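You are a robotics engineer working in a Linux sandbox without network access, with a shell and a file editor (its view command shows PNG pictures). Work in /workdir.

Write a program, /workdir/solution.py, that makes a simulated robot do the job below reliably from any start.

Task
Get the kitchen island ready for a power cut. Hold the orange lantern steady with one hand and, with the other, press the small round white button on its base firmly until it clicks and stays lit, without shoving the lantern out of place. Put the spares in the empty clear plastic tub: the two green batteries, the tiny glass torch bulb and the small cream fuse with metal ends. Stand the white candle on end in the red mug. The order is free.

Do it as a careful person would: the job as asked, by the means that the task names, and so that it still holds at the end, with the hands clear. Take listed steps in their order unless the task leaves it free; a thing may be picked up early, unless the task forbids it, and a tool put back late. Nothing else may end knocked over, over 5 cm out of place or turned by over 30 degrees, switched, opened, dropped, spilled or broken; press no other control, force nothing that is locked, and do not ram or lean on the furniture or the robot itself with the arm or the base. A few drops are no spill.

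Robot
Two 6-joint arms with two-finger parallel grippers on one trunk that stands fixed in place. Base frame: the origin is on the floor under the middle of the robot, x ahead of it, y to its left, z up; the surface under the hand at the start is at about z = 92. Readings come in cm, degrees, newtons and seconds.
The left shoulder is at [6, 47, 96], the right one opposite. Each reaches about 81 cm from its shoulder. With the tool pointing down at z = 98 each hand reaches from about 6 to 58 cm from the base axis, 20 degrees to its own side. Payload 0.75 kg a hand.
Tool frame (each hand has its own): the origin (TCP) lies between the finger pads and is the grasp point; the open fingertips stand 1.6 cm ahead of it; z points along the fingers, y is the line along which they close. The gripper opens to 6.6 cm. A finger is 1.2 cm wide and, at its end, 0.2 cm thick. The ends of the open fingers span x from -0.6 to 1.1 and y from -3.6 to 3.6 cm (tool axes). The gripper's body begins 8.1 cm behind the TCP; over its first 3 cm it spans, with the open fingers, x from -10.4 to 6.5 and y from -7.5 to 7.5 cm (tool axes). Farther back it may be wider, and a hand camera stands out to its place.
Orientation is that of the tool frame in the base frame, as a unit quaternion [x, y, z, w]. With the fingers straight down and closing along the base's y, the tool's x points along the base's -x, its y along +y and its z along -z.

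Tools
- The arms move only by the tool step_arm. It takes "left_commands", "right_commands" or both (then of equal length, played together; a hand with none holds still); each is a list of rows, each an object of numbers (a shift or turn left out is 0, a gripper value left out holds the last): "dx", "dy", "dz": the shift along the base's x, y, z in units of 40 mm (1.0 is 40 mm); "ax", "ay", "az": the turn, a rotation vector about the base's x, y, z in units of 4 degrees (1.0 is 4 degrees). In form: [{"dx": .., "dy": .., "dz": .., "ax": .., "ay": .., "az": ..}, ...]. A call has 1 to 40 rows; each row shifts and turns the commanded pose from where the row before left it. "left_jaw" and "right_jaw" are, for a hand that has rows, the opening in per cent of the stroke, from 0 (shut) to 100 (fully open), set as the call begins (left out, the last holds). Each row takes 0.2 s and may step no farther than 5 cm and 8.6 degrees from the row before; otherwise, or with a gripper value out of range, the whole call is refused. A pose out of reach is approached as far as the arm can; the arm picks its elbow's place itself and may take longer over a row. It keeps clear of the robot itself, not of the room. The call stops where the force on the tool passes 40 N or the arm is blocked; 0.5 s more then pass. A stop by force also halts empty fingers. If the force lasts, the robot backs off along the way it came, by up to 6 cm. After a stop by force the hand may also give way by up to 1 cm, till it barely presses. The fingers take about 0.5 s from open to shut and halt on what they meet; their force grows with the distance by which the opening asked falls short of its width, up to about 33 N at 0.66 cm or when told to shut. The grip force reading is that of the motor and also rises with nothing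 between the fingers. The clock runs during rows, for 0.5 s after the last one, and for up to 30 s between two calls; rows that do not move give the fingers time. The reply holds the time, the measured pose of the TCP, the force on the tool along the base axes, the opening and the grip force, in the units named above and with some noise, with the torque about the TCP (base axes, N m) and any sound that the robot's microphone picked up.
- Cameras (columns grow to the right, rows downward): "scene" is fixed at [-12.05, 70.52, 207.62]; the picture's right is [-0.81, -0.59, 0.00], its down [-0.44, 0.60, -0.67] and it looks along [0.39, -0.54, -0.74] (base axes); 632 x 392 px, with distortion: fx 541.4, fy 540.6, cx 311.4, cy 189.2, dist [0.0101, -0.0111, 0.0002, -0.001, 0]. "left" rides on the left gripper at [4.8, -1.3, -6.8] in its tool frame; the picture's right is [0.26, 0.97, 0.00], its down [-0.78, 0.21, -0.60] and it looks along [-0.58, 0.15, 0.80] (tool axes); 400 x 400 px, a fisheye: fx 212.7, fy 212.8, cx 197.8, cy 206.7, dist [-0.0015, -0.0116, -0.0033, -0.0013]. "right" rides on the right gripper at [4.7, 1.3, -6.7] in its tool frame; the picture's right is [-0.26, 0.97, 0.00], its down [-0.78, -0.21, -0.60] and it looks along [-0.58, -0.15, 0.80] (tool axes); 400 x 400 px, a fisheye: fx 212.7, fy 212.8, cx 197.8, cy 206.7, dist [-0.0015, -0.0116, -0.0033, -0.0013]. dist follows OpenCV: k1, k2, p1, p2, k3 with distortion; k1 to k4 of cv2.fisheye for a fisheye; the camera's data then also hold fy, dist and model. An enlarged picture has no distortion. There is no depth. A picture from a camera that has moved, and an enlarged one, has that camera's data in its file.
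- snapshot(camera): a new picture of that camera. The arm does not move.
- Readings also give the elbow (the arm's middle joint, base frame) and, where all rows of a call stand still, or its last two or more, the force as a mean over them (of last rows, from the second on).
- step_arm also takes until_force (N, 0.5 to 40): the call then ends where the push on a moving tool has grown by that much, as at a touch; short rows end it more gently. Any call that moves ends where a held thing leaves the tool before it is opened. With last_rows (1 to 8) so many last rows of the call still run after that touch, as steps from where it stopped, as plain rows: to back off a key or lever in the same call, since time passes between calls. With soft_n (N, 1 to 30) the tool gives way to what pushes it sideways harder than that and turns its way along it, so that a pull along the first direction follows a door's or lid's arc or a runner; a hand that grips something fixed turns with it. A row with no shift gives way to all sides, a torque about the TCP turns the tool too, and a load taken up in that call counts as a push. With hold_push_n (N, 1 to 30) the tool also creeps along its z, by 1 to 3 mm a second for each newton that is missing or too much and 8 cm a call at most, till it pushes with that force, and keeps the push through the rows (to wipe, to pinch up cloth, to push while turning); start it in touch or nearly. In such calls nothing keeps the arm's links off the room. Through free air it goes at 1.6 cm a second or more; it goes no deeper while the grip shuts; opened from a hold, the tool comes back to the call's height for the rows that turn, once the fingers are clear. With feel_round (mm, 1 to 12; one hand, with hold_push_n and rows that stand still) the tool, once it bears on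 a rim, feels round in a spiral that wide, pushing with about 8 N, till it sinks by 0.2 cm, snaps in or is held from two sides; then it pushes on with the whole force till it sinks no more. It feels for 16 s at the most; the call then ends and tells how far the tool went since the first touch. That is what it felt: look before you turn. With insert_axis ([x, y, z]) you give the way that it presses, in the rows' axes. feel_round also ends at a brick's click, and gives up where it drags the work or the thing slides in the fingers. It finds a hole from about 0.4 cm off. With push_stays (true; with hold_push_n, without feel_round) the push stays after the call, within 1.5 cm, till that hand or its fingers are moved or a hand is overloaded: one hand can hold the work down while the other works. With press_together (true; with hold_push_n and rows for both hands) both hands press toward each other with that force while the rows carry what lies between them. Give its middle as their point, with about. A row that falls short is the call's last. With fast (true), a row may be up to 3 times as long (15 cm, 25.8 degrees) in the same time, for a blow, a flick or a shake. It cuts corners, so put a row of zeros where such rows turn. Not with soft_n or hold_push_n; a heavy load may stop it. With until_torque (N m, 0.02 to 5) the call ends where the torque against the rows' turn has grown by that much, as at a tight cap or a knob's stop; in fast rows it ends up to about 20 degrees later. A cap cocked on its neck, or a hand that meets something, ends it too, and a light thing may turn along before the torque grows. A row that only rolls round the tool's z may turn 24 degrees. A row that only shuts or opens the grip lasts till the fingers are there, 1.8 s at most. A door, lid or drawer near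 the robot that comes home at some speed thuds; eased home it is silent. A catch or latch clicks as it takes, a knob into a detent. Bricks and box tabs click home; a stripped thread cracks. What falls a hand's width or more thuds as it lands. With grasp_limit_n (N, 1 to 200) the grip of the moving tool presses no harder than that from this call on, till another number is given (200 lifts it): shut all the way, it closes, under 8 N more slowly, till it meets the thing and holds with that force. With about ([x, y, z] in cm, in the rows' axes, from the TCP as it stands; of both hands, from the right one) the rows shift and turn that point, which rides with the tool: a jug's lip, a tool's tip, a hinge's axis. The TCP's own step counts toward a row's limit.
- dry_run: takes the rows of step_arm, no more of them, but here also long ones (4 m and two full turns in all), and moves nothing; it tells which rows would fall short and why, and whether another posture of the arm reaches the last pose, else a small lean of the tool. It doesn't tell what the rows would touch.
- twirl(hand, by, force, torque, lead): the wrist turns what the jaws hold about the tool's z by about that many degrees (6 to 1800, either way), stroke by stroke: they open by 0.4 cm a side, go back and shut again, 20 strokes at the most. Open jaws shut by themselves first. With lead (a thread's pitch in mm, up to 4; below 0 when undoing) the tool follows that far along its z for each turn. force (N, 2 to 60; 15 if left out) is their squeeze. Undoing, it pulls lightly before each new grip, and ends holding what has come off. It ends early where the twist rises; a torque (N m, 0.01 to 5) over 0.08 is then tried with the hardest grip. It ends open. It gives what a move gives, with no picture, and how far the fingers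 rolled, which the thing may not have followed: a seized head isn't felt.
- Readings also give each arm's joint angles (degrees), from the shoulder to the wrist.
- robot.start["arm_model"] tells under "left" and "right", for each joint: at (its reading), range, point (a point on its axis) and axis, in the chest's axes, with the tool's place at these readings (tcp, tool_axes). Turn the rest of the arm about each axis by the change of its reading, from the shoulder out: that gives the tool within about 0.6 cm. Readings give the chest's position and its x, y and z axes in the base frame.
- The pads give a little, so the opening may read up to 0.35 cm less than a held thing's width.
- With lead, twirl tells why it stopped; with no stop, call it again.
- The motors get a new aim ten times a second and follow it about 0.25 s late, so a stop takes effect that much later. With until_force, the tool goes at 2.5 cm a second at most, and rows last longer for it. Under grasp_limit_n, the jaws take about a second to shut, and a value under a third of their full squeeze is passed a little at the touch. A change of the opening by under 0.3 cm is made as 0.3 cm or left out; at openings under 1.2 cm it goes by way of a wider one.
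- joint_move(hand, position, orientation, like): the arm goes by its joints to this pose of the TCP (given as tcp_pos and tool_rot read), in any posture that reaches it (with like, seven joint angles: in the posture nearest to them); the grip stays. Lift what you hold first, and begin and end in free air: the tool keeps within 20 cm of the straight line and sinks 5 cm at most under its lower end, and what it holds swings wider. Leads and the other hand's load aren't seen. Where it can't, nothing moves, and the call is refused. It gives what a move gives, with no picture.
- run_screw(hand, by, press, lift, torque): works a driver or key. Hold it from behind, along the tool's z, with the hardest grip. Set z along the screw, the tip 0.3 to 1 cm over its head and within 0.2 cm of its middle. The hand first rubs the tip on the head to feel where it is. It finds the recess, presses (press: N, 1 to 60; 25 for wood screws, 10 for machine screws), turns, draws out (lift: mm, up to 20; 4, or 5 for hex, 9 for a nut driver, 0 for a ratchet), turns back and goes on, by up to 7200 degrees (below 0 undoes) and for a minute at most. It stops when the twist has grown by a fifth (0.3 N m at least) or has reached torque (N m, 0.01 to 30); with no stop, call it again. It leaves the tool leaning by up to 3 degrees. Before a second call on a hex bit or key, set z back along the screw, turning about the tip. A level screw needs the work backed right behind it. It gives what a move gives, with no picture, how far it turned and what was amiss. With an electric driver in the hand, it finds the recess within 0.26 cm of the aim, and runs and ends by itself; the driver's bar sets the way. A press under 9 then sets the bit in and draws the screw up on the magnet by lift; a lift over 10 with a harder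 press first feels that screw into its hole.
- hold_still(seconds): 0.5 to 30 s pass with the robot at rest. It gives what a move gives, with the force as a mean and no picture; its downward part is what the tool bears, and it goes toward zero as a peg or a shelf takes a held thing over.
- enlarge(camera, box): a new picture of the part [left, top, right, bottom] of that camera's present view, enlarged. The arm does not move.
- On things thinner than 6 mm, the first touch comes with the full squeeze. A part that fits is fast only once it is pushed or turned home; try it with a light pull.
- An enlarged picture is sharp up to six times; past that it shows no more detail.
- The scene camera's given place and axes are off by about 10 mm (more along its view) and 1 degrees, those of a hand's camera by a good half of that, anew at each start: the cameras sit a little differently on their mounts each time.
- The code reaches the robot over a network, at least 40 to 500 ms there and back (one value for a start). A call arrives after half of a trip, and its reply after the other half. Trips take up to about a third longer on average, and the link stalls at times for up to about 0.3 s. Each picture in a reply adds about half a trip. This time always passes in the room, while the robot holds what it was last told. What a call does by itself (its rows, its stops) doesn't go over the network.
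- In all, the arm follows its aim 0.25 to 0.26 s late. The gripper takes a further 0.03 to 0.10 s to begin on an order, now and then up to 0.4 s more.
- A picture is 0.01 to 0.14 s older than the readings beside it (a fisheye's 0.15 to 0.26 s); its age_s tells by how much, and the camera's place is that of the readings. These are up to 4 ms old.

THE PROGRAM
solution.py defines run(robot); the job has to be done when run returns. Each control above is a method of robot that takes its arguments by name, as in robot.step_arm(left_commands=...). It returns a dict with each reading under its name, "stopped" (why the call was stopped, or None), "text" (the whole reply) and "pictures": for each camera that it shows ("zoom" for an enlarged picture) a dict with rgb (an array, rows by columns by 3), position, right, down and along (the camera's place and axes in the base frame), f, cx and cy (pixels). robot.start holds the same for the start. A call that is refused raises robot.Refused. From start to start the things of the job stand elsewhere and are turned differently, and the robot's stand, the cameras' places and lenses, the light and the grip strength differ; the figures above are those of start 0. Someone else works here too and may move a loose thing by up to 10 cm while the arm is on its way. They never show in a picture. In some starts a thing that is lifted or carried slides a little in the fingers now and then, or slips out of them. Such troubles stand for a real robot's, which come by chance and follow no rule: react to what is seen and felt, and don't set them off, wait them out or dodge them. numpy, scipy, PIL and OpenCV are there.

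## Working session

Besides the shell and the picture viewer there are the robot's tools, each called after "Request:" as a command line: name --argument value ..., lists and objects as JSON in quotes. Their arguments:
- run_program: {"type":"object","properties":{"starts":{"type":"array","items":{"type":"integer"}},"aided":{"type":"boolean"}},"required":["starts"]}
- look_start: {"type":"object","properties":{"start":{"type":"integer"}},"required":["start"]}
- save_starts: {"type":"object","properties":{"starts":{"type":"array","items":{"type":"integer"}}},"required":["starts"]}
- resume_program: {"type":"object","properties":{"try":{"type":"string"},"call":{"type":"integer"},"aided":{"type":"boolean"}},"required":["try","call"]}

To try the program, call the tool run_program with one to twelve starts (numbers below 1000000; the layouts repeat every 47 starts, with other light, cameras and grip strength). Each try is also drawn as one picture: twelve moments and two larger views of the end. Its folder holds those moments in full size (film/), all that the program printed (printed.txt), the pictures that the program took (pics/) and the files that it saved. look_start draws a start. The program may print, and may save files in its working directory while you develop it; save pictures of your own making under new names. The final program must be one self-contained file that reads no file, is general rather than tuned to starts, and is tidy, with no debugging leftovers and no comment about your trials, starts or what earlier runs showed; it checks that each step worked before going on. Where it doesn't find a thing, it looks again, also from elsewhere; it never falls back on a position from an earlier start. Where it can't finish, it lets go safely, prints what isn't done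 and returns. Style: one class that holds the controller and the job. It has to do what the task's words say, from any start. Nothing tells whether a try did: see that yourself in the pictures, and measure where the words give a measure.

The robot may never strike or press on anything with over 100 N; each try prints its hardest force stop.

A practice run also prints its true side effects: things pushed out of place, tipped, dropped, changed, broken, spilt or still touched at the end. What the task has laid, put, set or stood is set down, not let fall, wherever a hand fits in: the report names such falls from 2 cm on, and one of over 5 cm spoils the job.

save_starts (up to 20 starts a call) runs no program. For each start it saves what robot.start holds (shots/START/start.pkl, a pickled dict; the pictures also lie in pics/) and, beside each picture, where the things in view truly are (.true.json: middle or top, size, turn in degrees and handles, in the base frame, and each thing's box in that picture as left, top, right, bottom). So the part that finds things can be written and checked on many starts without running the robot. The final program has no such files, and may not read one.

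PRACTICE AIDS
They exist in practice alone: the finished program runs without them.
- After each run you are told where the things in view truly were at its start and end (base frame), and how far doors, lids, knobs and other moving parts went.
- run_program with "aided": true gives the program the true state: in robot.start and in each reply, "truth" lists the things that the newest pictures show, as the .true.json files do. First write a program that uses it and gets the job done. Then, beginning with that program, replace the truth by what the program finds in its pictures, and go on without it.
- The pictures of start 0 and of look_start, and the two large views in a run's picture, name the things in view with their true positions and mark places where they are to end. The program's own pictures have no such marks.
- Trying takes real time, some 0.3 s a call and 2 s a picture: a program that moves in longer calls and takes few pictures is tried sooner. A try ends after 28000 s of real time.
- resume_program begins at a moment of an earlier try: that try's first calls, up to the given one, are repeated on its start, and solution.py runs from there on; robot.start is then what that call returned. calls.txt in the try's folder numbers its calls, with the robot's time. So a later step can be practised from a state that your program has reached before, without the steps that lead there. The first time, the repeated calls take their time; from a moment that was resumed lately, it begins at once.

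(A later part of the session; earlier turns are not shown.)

View /tmp/a.png

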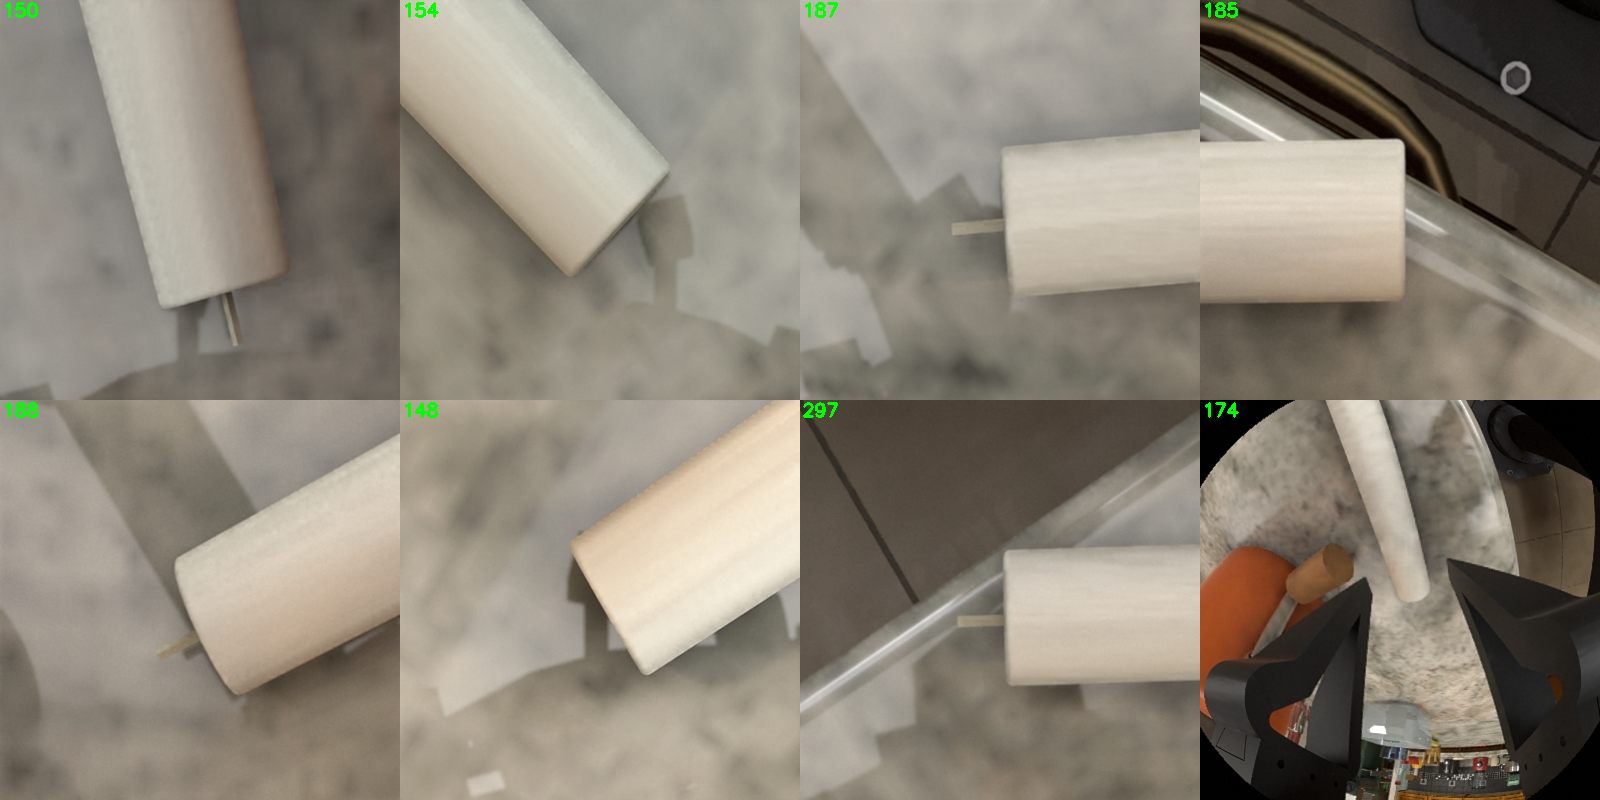

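```bash
cd /workdir; ls; ls src dev; wc -l src/*.py; cat src/00_head.py src/10_geom.py
```

```text
dev
pics
runs
shots
solution.py
src
start0
dev:
__pycache__
aid.py
aims.py
ba0.py
ba1.py
base.py
build.sh
calls.py
data.py
edges.pkl
edit.py
evalfind.py
exp_lantern1.py
feas.py
full.py
grip.py
harness.py
job.py
lant.py
lastpics.py
m.png
montage.py
o.txt
owed.py
pics.py
reach.py
reg0.py
rel.py
replay.py
show.sh
showsurvey.py
stiff.py
tab.py
trace_job.py
truth.py

src:
00_head.py
10_geom.py
20_views.py
30_things.py
35_find.py
40_ctrl.py
50_see.py
60_track.py
70_carry.py
80_lantern.py
90_main.py
99_run.py
    42 src/00_head.py
   245 src/10_geom.py
   255 src/20_views.py
   118 src/30_things.py
   207 src/35_find.py
   280 src/40_ctrl.py
   208 src/50_see.py
   118 src/60_track.py
   215 src/70_carry.py
   226 src/80_lantern.py
    49 src/90_main.py
     4 src/99_run.py
  1967 total
"""Gets the kitchen island ready for a power cut.

The scene camera's pictures are joined into a chart of the worktop's grain.
Each hand picture is matched to that chart, which tells where the hand truly
is. Things are found by fitting simple solids to their colours and edges, and
every move is planned against those solids.

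Lengths are in cm, angles in degrees and forces in N, all in the base frame.
"""
from types import SimpleNamespace

import cv2
import numpy as np
from scipy.optimize import least_squares, minimize
from scipy.spatial.transform import Rotation

TOP = 92.0                              # height of the worktop
UP = np.array([0.0, 0.0, 1.0])
DOWN = np.diag([-1.0, 1.0, -1.0])       # the tool, pointing straight down
CELL = 0.12                             # size of a cell of the chart
CHART_LOW = np.array([20.0, -80.0])
CHART_SHAPE = (600, 1320)
WORK_LOW, WORK_HIGH = np.array([28.0, -62.0]), np.array([74.0, 60.0])
FREE_DEPTH = 28.0                       # of the worktop's front strip, which holds only the job's things

STROKE = 6.6                            # full opening of a gripper
TIP = np.array([0.25, 0.0, 1.6])        # middle of the fingertips, tool frame
TIP_HALF_WIDTH = 0.5
JOINT_SPREAD = np.array([1.5, 1.0, 1.0, 4.0, 1.5, 2.0])    # likely errors of the joints' readings
STIFFNESS = np.array([6.0, 2.6, 7.0, 1.2, 0.9, 0.4])       # of the joints, N m a degree
JOINT_WEIGHTS = np.array([2.0, 1.5, 1.2, 0.5, 0.7, 0.3])   # how much each joint's turn sweeps
POSE_SPREAD = np.array([0.2, 0.2, 0.2, 0.5, 0.5, 0.5])     # likely errors of the pose once those are known

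BAR = 26.2                              # height of the lantern's handle
BUTTON = np.array([0.0, -6.6, 4.5])     # middle of the button's face, lantern frame
TUB_STRAIGHT, TUB_CORNER, TUB_HEIGHT = 3.7, 2.2, 7.0
TUB_FLOOR, MUG_FLOOR = 0.4, 0.6
RELIEF = 6.0                            # share of the lantern's weight that a hand takes up to move it


class Setback(Exception):
    """A step did not work and may be tried afresh."""


# ---------------------------------------------------------------- geometry

def unit(v):
    v = np.asarray(v, float)
    return v / (np.linalg.norm(v, axis=-1, keepdims=True) + 1e-12)


def length(v):
    return np.sqrt(np.einsum("...i,...i", v, v))


def turn(vector):
    """The rotation matrix of a rotation vector."""
    return Rotation.from_rotvec(vector, degrees=True).as_matrix()


def turn_between(start, end):
    """The rotation vector that takes one orientation to another."""
    return Rotation.from_matrix(end @ np.swapaxes(start, -1, -2)).as_rotvec(degrees=True)


def about(axis, angle):
    """Rotation matrices about the x (0), y (1) or z (2) axis."""
    angle = np.radians(angle)
    i, j = (axis + 1) % 3, (axis + 2) % 3
    matrix = np.zeros(np.shape(angle) + (3, 3))
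    matrix[..., axis, axis] = 1
    matrix[..., i, i] = matrix[..., j, j] = np.cos(angle)
    matrix[..., j, i] = np.sin(angle)
    matrix[..., i, j] = -np.sin(angle)
    return matrix


def heading(angle):
    return about(2, angle)[..., 0]


def bearing(v):
    return np.degrees(np.arctan2(v[..., 1], v[..., 0]))


def wrap(angle):
    return (angle + 180) % 360 - 180


def frame(z, y):
    """Tool orientations that point along z and close as nearly as may be along y."""
    z = unit(z)
    x = unit(np.cross(y, z))
    return np.stack(np.broadcast_arrays(x, np.cross(z, x), z), axis=-1)


def at_height(point, height):
    return np.array([point[0], point[1], TOP + height])


def among(options, index):
    """Some or one of a set of options, whose properties are arrays."""
    return SimpleNamespace(**{name: values[index] for name, values in vars(options).items()})


def cheapest(plans):
    """The cheapest of some plans, or None if none is possible."""
    return min((plan for plan in plans if plan and np.isfinite(plan.cost)), key=lambda plan: plan.cost, default=None)


def ring(centre, axis, radius, count=24):
    a = unit(np.cross(axis, UP if abs(unit(axis)[2]) < 0.9 else [1.0, 0, 0]))
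    b = np.cross(unit(axis), a)
    angle = np.linspace(0, 2 * np.pi, count, endpoint=False)[:, None]
    return centre + radius * (a * np.cos(angle) + b * np.sin(angle))


# -------------------------------------------------------------- kinematics

def make_arm(name, start):
    """An arm's dimensions and state. Mirrored joints are given a common sense."""
    model = start["arm_model"][name]
    joints = [i for i, (low, high) in enumerate(model["range"]) if high > low]
    points, axes = np.array(model["point"])[joints], np.array(model["axis"])[joints]
    shoulder, elbow, wrist, tcp = points[1], points[2], points[4], np.array(model["tcp"])
    sense = np.ones(6)
    sense[[0, 3, 5]] = np.sign([axes[0] @ UP, axes[3] @ (wrist - elbow), axes[5] @ (tcp - wrist)])
    q = np.array(model["at"])[joints] * sense
    lean = np.degrees(np.arctan2((elbow - shoulder) @ heading(q[0]), (elbow - shoulder)[2]))
    limits = np.sort(np.array(model["range"])[joints] * sense[:, None], axis=1)
    return SimpleNamespace(
        name=name, joints=joints, sense=sense, low=limits[:, 0], high=limits[:, 1],
        shoulder=shoulder + start["chest position"], crook=lean - q[1],
        links=length([elbow - shoulder, wrist - elbow, tcp - wrist]),
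        way=np.ones(6), friction=np.full(6, 0.8), aim=None, burden=np.zeros(3),
        offsets=np.zeros(6), slip=np.zeros(6), fixes=[], lens=None, lens_axes=None, lens_error=np.zeros(3),
        opening=STROKE, held=None, way_out=None)


def chain(arm, q):
    """Elbow, wrist and TCP positions, and the forearm's and the tool's orientations."""
    q = np.asarray(q, float)
    swing = about(2, q[..., 0])
    elbow = arm.shoulder + arm.links[0] * (swing @ about(1, q[..., 1] + arm.crook))[..., 2]
    forearm = swing @ about(1, q[..., 1] + q[..., 2]) @ about(2, q[..., 3])
    wrist = elbow + arm.links[1] * forearm[..., 2]
    tool = forearm @ about(1, q[..., 4]) @ about(2, q[..., 5])
    return elbow, wrist, wrist + arm.links[2] * tool[..., 2], forearm, tool


def forward(arm, q):
    _, _, tcp, _, tool = chain(arm, q)
    return tcp, tool


def inverse(arm, tcp, tool, branch):
    """Joint angles for tool poses; branch is the sign of the wrist's bend."""
    upper, lower, hand = arm.links
    reach = tcp - hand * tool[..., 2] - arm.shoulder
    span = length(reach)
    bend = np.arccos(np.clip((span ** 2 - upper ** 2 - lower ** 2) / (2 * upper * lower), -1, 1))
    lean = np.arccos(reach[..., 2] / span) - np.arctan2(lower * np.sin(bend), upper + lower * np.cos(bend))
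    swing, lean, bend = bearing(reach), np.degrees(lean), np.degrees(bend)
    rest = np.swapaxes(about(2, swing) @ about(1, lean + bend), -1, -2) @ tool
    roll = np.arctan2(branch * rest[..., 1, 2], branch * rest[..., 0, 2])
    pitch = branch * np.arccos(np.clip(rest[..., 2, 2], -1, 1))
    spin = np.arctan2(branch * rest[..., 2, 1], -branch * rest[..., 2, 0])
    return np.stack([swing, lean - arm.crook, bend + arm.crook, *np.degrees([roll, pitch, spin])], axis=-1)


def comfort(arm, q):
    """Degrees to the nearest joint limit or singular posture; negative if there is none to spare."""
    motor = q - arm.offsets
    limits = np.minimum(motor - arm.low - 4, arm.high - 4 - motor).min(axis=-1)
    elbow = np.minimum(q[..., 2] - arm.crook - 27, 150 - q[..., 2])
    return np.minimum(limits, np.minimum(elbow, np.abs(q[..., 4]) - 11))


def effort(start, end):
    """A small cost for going from one posture to another, most for bending the wrist the other way."""
    return np.abs(end - start) @ [1, 1, 1, 1, 1, 0.6] / 100 + (start[..., 4] * end[..., 4] < 0)


def joint_torques(arm, q, force):
    """The torques (N m) with which the fingertips exert a force."""
    elbow, wrist, tcp, forearm, tool = chain(arm, q)
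    across = about(2, q[0])[:, 1]
    axes = np.array([UP, across, across, forearm[:, 2], forearm[:, 1], tool[:, 2]])
    levers = tcp + tool @ TIP - np.array([arm.shoulder, arm.shoulder, elbow, wrist, wrist, wrist])
    return np.cross(axes, levers) @ force / 100


def trail(arm, q, way):
    """How far the aim has to lead each joint that moves forward (way 1) or backward (-1)."""
    reach = length((chain(arm, q)[1] - arm.shoulder)[:2])
    return way * arm.friction * [0.2, 0.14 + 0.018 * reach, 0.45, 0.3, 0.3, 0.3] - [0, 0.3 + 0.018 * reach, 0.3, 0, 0.1, 0]


# -------------------------------------------------------------- collisions

def hand_spheres(arm, opening):
    """Spheres (x, y, z, radius) in the tool frame that cover the hand."""
    side = 1 if arm.shoulder[1] < 0 else -1
    spheres = [(0, 0, -20, 4.0), (0, 0, -15.5, 3.8), (-1, 0, -11.5, 3.3), (-5, 0, -11.3, 2.2),
               (-8.2, 0, -11, 3.2), (5.2, 1.45 * side, -7.6, 1.4), (3.3, 1.45 * side, -8.1, 0.8)]
    spheres += [(x, y, -8.5, 1.45) for x in (-1.2, 1.2) for y in np.linspace(-6.4, 6.4, 7)]
    for back, radius in ((0.15, 0.15), (0.7, 0.26), (1.4, 0.4), (2.3, 0.58), (3.5, 0.82), (5.0, 1.12), (7.0, 1.3)):
        spread = min(TIP_HALF_WIDTH + 0.35 * back, 2.8) - radius
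        middle = TIP[0] * max(0.0, 1 - back / 7)
        spheres += [(middle + x, sign * (opening / 2 + radius), TIP[2] - back, radius)
                    for x in (-spread, 0, spread) for sign in (-1, 1)]
    return np.array(spheres, float)


def arm_spheres(arm, q, opening, load=None):
    """Centres and radii of the spheres that cover an arm, its hand and the load, given as spheres in the tool frame."""
    elbow, wrist, tcp, _, tool = chain(arm, q)
    local = hand_spheres(arm, opening)
    if load is not None:
        local = np.vstack([local, load])
    hand = tcp[..., None, :] + local[:, :3] @ np.swapaxes(tool, -1, -2)
    links = [arm.shoulder + (elbow - arm.shoulder) * t for t in (0.6, 0.8, 1.0)]
    links += [elbow + (wrist - elbow) * t for t in (0.17, 0.33, 0.5, 0.67, 0.83)]
    centres = np.concatenate([np.stack(links, axis=-2), hand], axis=-2)
    return centres, np.r_[np.full(len(links), 3.8), local[:, 3]]


def box_distance(a, b):
    """Signed distance from a rectangle, given how far a point lies beyond each pair of sides."""
    return np.hypot(np.maximum(a, 0), np.maximum(b, 0)) + np.minimum(np.maximum(a, b), 0)


def cylinder(start, end, radius):
    """A cylinder with flat ends, as a distance function."""
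    axis, middle, half = unit(end - start), (start + end) / 2, length(end - start) / 2

    def distance(p):
        along = (p - middle) @ axis
        return box_distance(length(p - middle - along[..., None] * axis) - radius, np.abs(along) - half)
    return distance


def rod(start, end, radius):
    """A rod with round ends, as a distance function."""
    def distance(p):
        along = np.clip(np.sum((p - start) * (end - start), axis=-1) / (length(end - start) ** 2 + 1e-9), 0, 1)
        return length(p - start - along[..., None] * (end - start)) - radius
    return distance


MAST = rod(np.array([-3.0, 0, TOP]), np.array([-3.0, 0, 200]), 9.0)


def worktop(p):
    return p[..., 2] - TOP


def eased(solid, point):
    """A solid that gives way round a point where the fingertips are meant to come close."""
    return lambda p: solid(p) + 1.5 * np.exp(-(length(p - point) / 3) ** 4)


def clearance(centres, radii, solids):
    """The least gap between sets of spheres and any of the solids."""
    gap = np.full(centres.shape[:-2], 8.0)
    for solid in solids:
        if centres.size and solid(centres[..., ::9, :]).min() < 22:
            gap = np.minimum(gap, (solid(centres) - radii).min(axis=-1))
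    return gap


def arm_solids(arm, q):
    """An arm at rest, as solids for the other one to avoid."""
    elbow, wrist, tcp, _, tool = chain(arm, q)
    half = arm.opening / 2 + 1
    rods = [((0, 0, -20), (0, 0, -11.5), 4.0), ((-3, 0, -11), (-8.2, 0, -11), 3.2),
            ((0, -6, -8.5), (0, 6, -8.5), 2.7), ((0, 0, -8), (5.2, 0, -7.6), 2.9),
            ((0, -half, -4.5), (0, half, -4.5), 3.0), ((0, -half, 0.3), (0, half, 0.3), 1.4)]
    return ([rod(arm.shoulder, elbow, 4.5), rod(elbow, wrist, 4.0)]
            + [rod(tcp + tool @ start, tcp + tool @ end, radius) for start, end, radius in rods])


def own_gap(arm, q, centres, radii):
    """The gap between a hand, with its load, and the links of its own arm."""
    elbow, wrist = (point[..., None, :] for point in chain(arm, q)[:2])
    links = [rod(elbow, wrist, 2.8), rod(arm.shoulder, elbow, 4.0), rod(arm.shoulder - 12 * UP, arm.shoulder, 9.0)]
    return clearance(centres[..., 11:, :], radii[11:], links)
```

```bash
cd /workdir; cat src/20_views.py src/30_things.py
```

```text
# ------------------------------------------------------- cameras and chart

def make_view(picture):
    """A picture with its camera; seen marks the pixels that show the room."""
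    rgb = picture["rgb"]
    return SimpleNamespace(
        rgb=rgb, seen=np.ones(rgb.shape[:2], np.uint8), cues={}, white=None,
        position=np.array(picture["position"], float),
        axes=Rotation.from_matrix(np.stack([picture[a] for a in ("right", "down", "along")], 1)).as_matrix(),
        focal=np.array([picture["f"], picture.get("fy", picture["f"])]),
        centre=np.array([picture["cx"], picture["cy"]]),
        model=picture.get("model"), dist=picture.get("dist"))


def moved(view, change):
    """The view with its camera shifted and turned."""
    return SimpleNamespace(**{**vars(view), "position": view.position + change[:3],
                              "axes": turn(change[3:]) @ view.axes})


def project(view, points):
    x, y, z = np.moveaxis((points - view.position) @ view.axes, -1, 0)
    k = view.dist
    if view.model == "fisheye":
        off = np.hypot(x, y) + 1e-9
        angle = np.minimum(np.arctan2(off, z), 1.5)
        a2 = angle ** 2
        scale = angle * (1 + a2 * (k[0] + a2 * (k[1] + a2 * (k[2] + a2 * k[3])))) / off
        x, y = x * scale, y * scale
    else:
        x, y = x / np.maximum(z, 0.1), y / np.maximum(z, 0.1)
        if view.model == "radial":
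            r2 = np.minimum(x * x + y * y, 2)
            scale = 1 + r2 * (k[0] + r2 * (k[1] + r2 * k[4]))
            x, y = (x * scale + 2 * k[2] * x * y + k[3] * (r2 + 2 * x * x),
                    y * scale + k[2] * (r2 + 2 * y * y) + 2 * k[3] * x * y)
    return view.centre + view.focal * np.stack([x, y], axis=-1)


def sample(image, pixels):
    """An image's values at some pixels; zero outside it."""
    count = pixels.size // 2
    grid = np.resize(np.clip(pixels, -9, 9999).astype(np.float32), (count // 256 + 1, 256, 2))
    values = cv2.remap(image.astype(np.float32, copy=False), grid, None, cv2.INTER_LINEAR)
    return values.reshape((-1,) + image.shape[2:])[:count].reshape(pixels.shape[:-1] + image.shape[2:])


def blur(image, sigma):
    return cv2.GaussianBlur(image.astype(np.float32, copy=False), (0, 0), sigma)


def masked_blur(image, mask, sigma):
    return blur(image * mask, sigma) / (blur(mask, sigma) + 1e-3)


def grow(mask, radius):
    """A mask widened by some pixels, or narrowed if the radius is negative."""
    kernel = cv2.getStructuringElement(cv2.MORPH_ELLIPSE, (2 * abs(radius) + 1,) * 2)
    return (cv2.dilate if radius > 0 else cv2.erode)(mask.astype(np.uint8), kernel)


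def paint(canvas, pixels, value):
    """Fills the convex outline of some pixels."""
    hull = cv2.convexHull(np.round(np.clip(pixels, -3000, 3000) * 16).astype(np.int32))
    cv2.fillConvexPoly(canvas, hull, value, cv2.LINE_8, 4)


def finger_outline(side, opening):
    """Points along the edges of one finger, in the tool frame."""
    back = np.linspace(0, 7.5, 16)
    spread = np.minimum(TIP_HALF_WIDTH + 0.36 * back, 2.9)
    middle = TIP[0] * (1 - back / 7.5)
    faces = (0.05 * back, np.minimum(0.15 + 0.43 * back, 2.7))
    return np.vstack([np.stack([middle + edge * spread, side * (opening / 2 + face), TIP[2] - back], 1)
                      for edge in (-1, 1) for face in faces])


def plane_grid(low, shape, height=0.0, cell=CELL):
    x, y = np.meshgrid(*(low[i] + cell * np.arange(shape[i]) for i in (0, 1)), indexing="ij")
    return np.stack([x, y, np.full_like(x, TOP + height)], axis=-1)


def footprint(view, slope=2.2):
    """The window of the chart that a view shows well, its points, pixels and valid cells."""
    coarse = plane_grid(CHART_LOW, np.array(CHART_SHAPE) // 12, cell=12 * CELL)

    def shown(points):
        pixels, ray = project(view, points), points - view.position
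        return pixels, (sample(view.seen, pixels) > 0.99) & (length(ray[..., :2]) < -slope * ray[..., 2])

    cells = 12 * np.argwhere(shown(coarse)[1])
    if len(cells) < 8:
        return None
    low, high = np.maximum(cells.min(0) - 12, 0), np.minimum(cells.max(0) + 12, CHART_SHAPE)
    points = plane_grid(CHART_LOW + CELL * low, high - low)
    return (slice(low[0], high[0]), slice(low[1], high[1])), points, *shown(points)


def worktop_colour(view):
    """The colour of the worktop in a view: the commonest bright, greyish one on its plane."""
    points = plane_grid(WORK_LOW, (WORK_HIGH - WORK_LOW).astype(int) * 2, cell=0.5)
    pixels = project(view, points)
    colours = sample(view.rgb, pixels)[sample(view.seen, pixels) > 0.99]
    if len(colours) < 200:
        colours = view.rgb[view.seen > 0].astype(float)
    level = colours.mean(1)
    grey = np.ptp(colours, axis=1) < 0.33 * level + 1
    if grey.sum() < 50:
        return np.full(3, 170.0)
    return np.median(colours[grey & (level > 0.72 * np.percentile(level[grey], 85))], axis=0)


def tones(view):
    """Per pixel and relative to the worktop: log brightness, log red/green and log green/blue."""
    if "tones" not in view.cues:
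        logs = np.log((view.rgb + np.float32(6)) / (view.white + 6).astype(np.float32))
        view.cues["tones"] = np.stack([np.log(np.exp(logs).mean(2)), logs[..., 0] - logs[..., 1],
                                       logs[..., 1] - logs[..., 2]], axis=-1)
    return view.cues["tones"]


def grain(view):
    """The worktop's grain as seen from above: window, points, pixels, pattern and valid cells."""
    found = footprint(view)
    if found is None:
        return None
    window, points, pixels, valid = found
    tone = sample(tones(view), pixels)
    soft = blur(tone, 1.5)
    valid = grow(valid & (soft[..., 0] > -0.85) & (length(soft[..., 1:]) < 0.17), -2).astype(np.float32)
    detail = masked_blur(tone[..., 0], valid, 1.2) - masked_blur(tone[..., 0], valid, 5)
    strength = np.sqrt(masked_blur(detail ** 2, valid, 12) + 5e-5)
    return window, points, pixels, np.clip(detail / strength, -2, 2) * valid, valid


def match_grain(chart, view, search, half):
    """Finds patches of a view in the chart. Gives where they seem to lie, where they do, and their number."""
    found = grain(view)
    if found is None:
        return np.zeros((0, 3)), np.zeros((0, 3)), 0
    window, points, _, pattern, valid = found
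    padded = cv2.copyMakeBorder(chart, *[search + half] * 4, cv2.BORDER_CONSTANT, value=0)
    usable = cv2.blur(valid * (chart[window] != 0), (2 * half,) * 2, borderType=cv2.BORDER_CONSTANT) > 0.65
    usable[:half], usable[-half:], usable[:, :half], usable[:, -half:] = False, False, False, False
    stride = int(np.clip(np.sqrt(usable.sum() / 220), half // 2, 40))
    tried = stride * np.argwhere(usable[::stride, ::stride])
    seems, lies = [], []
    for i, j in tried:
        patch = pattern[i - half:i + half, j - half:j + half]
        row, col, size = i + window[0].start, j + window[1].start, 2 * (search + half)
        fit = cv2.matchTemplate(padded[row:row + size, col:col + size], patch, cv2.TM_CCORR)
        a, b = np.unravel_index(fit.argmax(), fit.shape)
        if 0 < min(a, b) and max(a, b) < 2 * search and fit[a, b] > 0.3 * np.sum(patch ** 2):
            fine = [(low - high) / (2 * (low - 2 * peak + high) - 1e-9)
                    for low, peak, high in (fit[a - 1:a + 2, b], fit[a, b - 1:b + 2])]
            seems.append(points[i, j])
            lies.append(points[i, j] + CELL * np.array([a - search + fine[0], b - search + fine[1], 0]))
    return np.array(seems), np.array(lies), len(tried)


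def register(chart, view, doubt):
    """Corrects a hand camera's pose by the chart, or gives None if the match is poor.

    doubt is how many times the usual error the pose may be off.
    """
    change, spread = np.zeros(6), doubt * np.array([0.5, 0.5, 0.5, 1.0, 1.0, 1.0])
    for search, half, tolerance in ((int(20 * doubt), 18, 0.2 + 0.1 * doubt), (9, 13, 0.2), (4, 13, 0.15)):
        guess = moved(view, change)
        seems, lies, tried = match_grain(chart, guess, search, half)
        if len(seems) < 10:
            return None
        agree = cv2.findHomography(seems[:, :2], lies[:, :2], cv2.RANSAC, tolerance, maxIters=6000)[1].ravel() > 0
        if agree.sum() < 10:
            return None
        points, pixels = lies[agree], project(guess, seems[agree])
        change = least_squares(lambda c: np.r_[(project(moved(view, c), points) - pixels).ravel() / 1.5, c / spread],
                               change, loss="soft_l1", f_scale=0.5).x
    fixed = moved(view, change)
    misfit = np.median(length(project(fixed, points) - pixels))
    if len(points) < max(14, 0.45 * tried) or misfit > 1.5 or np.abs(change / spread).max() > 5:
        return None
    fixed.points, fixed.pixels = points, pixels
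    return fixed


def finger_corners(opening):
    """The corners of both fingertips that face the hand camera, in the tool frame."""
    return np.array([TIP + [TIP_HALF_WIDTH, side * (opening / 2 + 0.1), 0] for side in (-1, 1)])


def camera_offset(views, opening):
    """How far a hand camera sits from its given place, judged by where it sees the open fingertips.

    The views are given in the tool frame. Only the fingers are dark in all of them.
    """
    level = np.max([tones(view)[..., 0] for view in views], axis=0)
    level = cv2.resize(np.exp(np.minimum(level, 0)), None, fx=4, fy=4, interpolation=cv2.INTER_CUBIC)
    view, corners, found = views[0], finger_corners(opening), []
    blobs = cv2.connectedComponents(grow(grow(level < 0.55, -3), 3))[1]
    for side, corner in zip((-1, 1), corners):
        expected = project(view, corner)
        edges = unit(project(view, corner + np.array([[-1, 0, 0], [0.36, 0.43 * side, -1]])) - expected)
        rows, cols = np.nonzero(blobs)
        pixels = (np.stack([cols, rows], 1) - 1.5) / 4
        labels = blobs[rows, cols]
        body = length(pixels - project(view, corner + [0, 0.9 * side, -2.5])) < 45
        if not body.any():
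            return None
        pixels = pixels[(labels == np.bincount(labels[body]).argmax()) & (length(pixels - expected) < 60)]
        if not len(pixels):
            return None
        ahead = pixels @ -unit(edges.sum(0))
        found.append(pixels[ahead > ahead.max() - 0.3].mean(0))
    fit = least_squares(lambda shift: (project(view, corners - shift) - found).ravel(), np.zeros(3))
    return fit.x if np.abs(fit.fun).max() < 2.5 and length(fit.x) < 2.2 else None


def front_edge(chart):
    """The x of the worktop's edge that faces the robot."""
    covered = (chart != 0).mean(axis=1)
    fullest = np.argmax(np.convolve(covered, np.ones(41), "same"))
    return CHART_LOW[0] + CELL * np.flatnonzero(np.r_[True, covered[:fullest] < 0.55 * covered[fullest]])[-1]


def spaced(low, high, size):
    """Where to begin pieces of a size so that they cover a range and overlap a little."""
    count = max(1, int(np.ceil((high - low - 0.06 * size) / (0.94 * size))))
    return np.linspace(low, high - size, count) if count > 1 else [(low + high - size) / 2]


def mosaic(tiles, whole):
    """Joins enlargements of one camera, evening out their exposure by its whole picture."""
    focal = tiles[0].focal
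    corners = np.array([(corner - tile.centre) / tile.focal * focal for tile in tiles
                        for corner in (np.zeros(2), np.array(tile.rgb.shape[1::-1]))])
    centre, size = -corners.min(0), tuple(np.ptp(corners, axis=0).astype(int).tolist())
    total, weight = np.zeros(size[::-1] + (3,), np.float32), np.zeros(size[::-1], np.float32)
    for tile in tiles:
        rows, cols = tile.rgb.shape[:2]
        pixels = np.stack(np.meshgrid(np.arange(8, cols, 8), np.arange(8, rows, 8)), axis=-1).astype(float)
        rays = np.dstack([(pixels - tile.centre) / tile.focal, np.ones(pixels.shape[:2])]) @ tile.axes.T
        own, wanted = sample(blur(tile.rgb, 2), pixels), sample(whole.rgb, project(whole, tile.position + 100 * rays))
        usable = (own.min(2) > 40) & (own.max(2) < 245) & (wanted.min(2) > 40)
        gain = np.median(wanted[usable] / own[usable], axis=0) if usable.sum() > 20 else np.ones(3)
        scale = focal / tile.focal
        warp = np.c_[np.diag(scale), centre - scale * tile.centre]
        inside = np.minimum.outer(np.minimum(np.arange(rows), np.arange(rows)[::-1]),
                                  np.minimum(np.arange(cols), np.arange(cols)[::-1]))
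        share = cv2.warpAffine(np.clip(inside - 2, 0, 20).astype(np.float32), warp, size)
        total += share[..., None] * cv2.warpAffine((tile.rgb * gain).astype(np.float32), warp, size, flags=cv2.INTER_CUBIC)
        weight += share
    return SimpleNamespace(**{**vars(tiles[0]), "centre": centre, "seen": (weight > 0).astype(np.uint8),
                              "rgb": np.clip(total / np.maximum(weight, 1e-6)[..., None], 0, None)})


# ------------------------------------------------------------------ things

# Each kind of thing as cylinders (from, to, radius) in its own frame, whose origin is on the worktop.
SHAPES = {
    "lantern": [((0, 0, 0), (0, 0, 11.2), 6.0), ((0, 0, 19.4), (0, 0, 20.6), 5.4), ((0, 0, 11), (0, 0, 21.3), 4.4),
                ((0, 0, 21), (0, 0, 22.1), 2.2), ((-4.6, 0, BAR), (4.6, 0, BAR), 0.55),
                ((-4.1, 0, 21), (-4.1, 0, BAR), 0.55), ((4.1, 0, 21), (4.1, 0, BAR), 0.55),
                ((7, 0, 2), (7, 0, 8.5), 0.9), ((7.4, 0, 2.6), (10.9, 0, 2.6), 1.05)],
    "mug": [((0, 0, 0), (0, 0, 9), 3.9), ((5.6, 0, 1.5), (5.6, 0, 8.2), 2.2)],
    "tub": [((0, 0, 0), (0, 0, TUB_HEIGHT), TUB_STRAIGHT + TUB_CORNER)],
    "battery": [((0, 0, 0), (0, 0, 6), 1.7)],
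    "lying battery": [((-3, 0, 1.7), (3, 0, 1.7), 1.7)],
    "fuse": [((-2.5, 0, 0.7), (2.5, 0, 0.7), 0.7)],
    "bulb": [((-1.4, 0, 0.6), (1.4, 0, 0.6), 0.6)],
    "candle": [((-8, 0, 1.05), (8, 0, 1.05), 1.05)],
    "standing candle": [((0, 0, 0), (0, 0, 17.5), 1.5)],
}

# How each kind is gripped: its width, the opening on the way to it and the force.
GRIPS = {"lantern": (1.0, 3.8, 200), "battery": (3.4, 5.6, 200), "lying battery": (3.4, 5.2, 200),
         "fuse": (1.4, 3.0, 20), "bulb": (1.1, 2.7, 7), "candle": (2.1, 3.6, 200)}


def make_thing(kind, centre, yaw=0.0, score=0.0):
    """A thing is home once it is where the job wants it. Its credit is how many poor close views are overlooked."""
    return SimpleNamespace(kind=kind, centre=np.array(centre, float), yaw=float(yaw), score=score, home=False, credit=0)


def worktop_before(arm):
    """The part of the worktop that an arm reaches easily, as a target for setting things down."""
    return make_thing("worktop", arm.shoulder)


def on(thing, points):
    """Points of a thing's own frame, in the base frame."""
    return thing.centre + np.asarray(points, float) @ about(2, thing.yaw).T


def tub_walls(tub):
    def distance(p):
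        x, y, z = np.moveaxis((p - tub.centre) @ about(2, tub.yaw), -1, 0)
        side = box_distance(np.abs(x) - TUB_STRAIGHT, np.abs(y) - TUB_STRAIGHT) - TUB_CORNER + 0.05 * (TUB_HEIGHT - z)
        return box_distance(np.abs(side) - 0.15, z - TUB_HEIGHT)
    return distance


def thing_solids(thing):
    if thing.kind == "tub":
        return [tub_walls(thing)]
    return [cylinder(*on(thing, [start, end]), radius) for start, end, radius in SHAPES[thing.kind]]


def thing_spheres(kind):
    """Centres, in its own frame, and radii of spheres that fill a kind of thing."""
    centres, radii = [], []
    for start, end, radius in SHAPES[kind]:
        start, end = np.array([start, end], float)
        inset = unit(end - start) * min(0.6 * radius, length(end - start) / 2)
        count = int(length(end - start) / radius / 1.5) + 1 + (length(end - start) > 2 * radius)
        centres += list(np.linspace(start + inset, end - inset, count))
        radii += [radius] * count
    return np.array(centres), np.array(radii)


def room_for(kind, origins, facings, solids):
    """The gap that a kind of thing leaves to some solids at each of some poses."""
    centres, radii = thing_spheres(kind)
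    return clearance(origins[..., None, :] + centres @ np.swapaxes(facings, -1, -2), radii, solids)


def back_of_worktop(edge):
    """Where glasses and dishes stand, and the tall machines behind them, as one solid."""
    def distance(p):
        depth, height = p[..., 0] - edge, p[..., 2] - TOP
        return np.minimum(box_distance(FREE_DEPTH - depth, height - 10), box_distance(FREE_DEPTH + 14 - depth, height - 45))
    return distance


def grasps(kind, random, count):
    """Random grasps in a thing's own frame: the TCPs, the tool's orientations and what each costs."""
    def drawn(limit):
        return random.uniform(-limit, limit, count)

    tools = DOWN @ about(2, 180 * random.integers(0, 2, count))
    if kind == "battery":
        tools = about(2, drawn(180)) @ about(1, drawn(55)) @ tools
        points, depths, costs = np.array([0, 0, 4.6]), np.full(count, 1.1), 1.5 * np.abs(tools[:, 2, 0])
    elif kind == "lantern":
        tools = about(0, drawn(100)) @ about(1, drawn(75)) @ tools
        over_weight = 0.8 - 0.85 * tools[:, 0, 2]       # the crank's side is heavier, and the pads bear near their tips
        points = np.c_[over_weight, np.zeros(count), np.full(count, BAR)]
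        depths, costs = np.full(count, 1.3), 1.5 * np.abs(tools[:, 2, 1])
    else:
        radius, opening = SHAPES[kind][0][2], GRIPS[kind][1]
        tools = about(0, drawn(22) * np.abs(drawn(1))) @ about(1, drawn(50)) @ tools
        points = np.c_[(kind == "candle") * (4.5 + drawn(1.2)), np.zeros(count), np.full(count, radius)]
        spare = radius - 0.1 - (opening / 2 + 0.2) * np.abs(tools[:, 2, 1])
        depths = np.minimum((spare - TIP_HALF_WIDTH * np.abs(tools[:, 2, 0])) / -tools[:, 2, 2], 1.2)
        costs = np.where(spare > 0.1, 6 * np.abs(tools[:, 2, 1]) + np.abs(tools[:, 2, 0]), np.inf)
    return points + depths[:, None] * tools[..., 2] - tools @ TIP, tools, costs


def presses(lantern, random, count):
    """Random poses of a shut hand with its tip on the button: the TCPs, the orientations and what each costs."""
    inward = heading(lantern.yaw + 90)
    tools = frame(inward + random.normal(0, 0.7, (count, 3)), random.normal(size=(count, 3)))
    push = inward @ tools
    tip_first = (push[:, 2] > 0.15 + np.abs(push[:, :2]) @ [0.36, 0.43]) & (tools[:, 2, 2] < 0)
    costs = 5 * (1 - push[:, 2]) + 6 * np.maximum(-push[:, 0], 0)
    return on(lantern, BUTTON) - touch_points(tools, inward), tools, np.where(tip_first, costs, np.inf)


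def touch_points(tools, way):
    """From the TCP to where a shut hand first touches what it moves toward."""
    leading = TIP + [TIP_HALF_WIDTH, 0.15, 0] * np.clip(2 * way @ tools, -1, 1)
    return np.einsum("...ij,...j", tools, leading)
```

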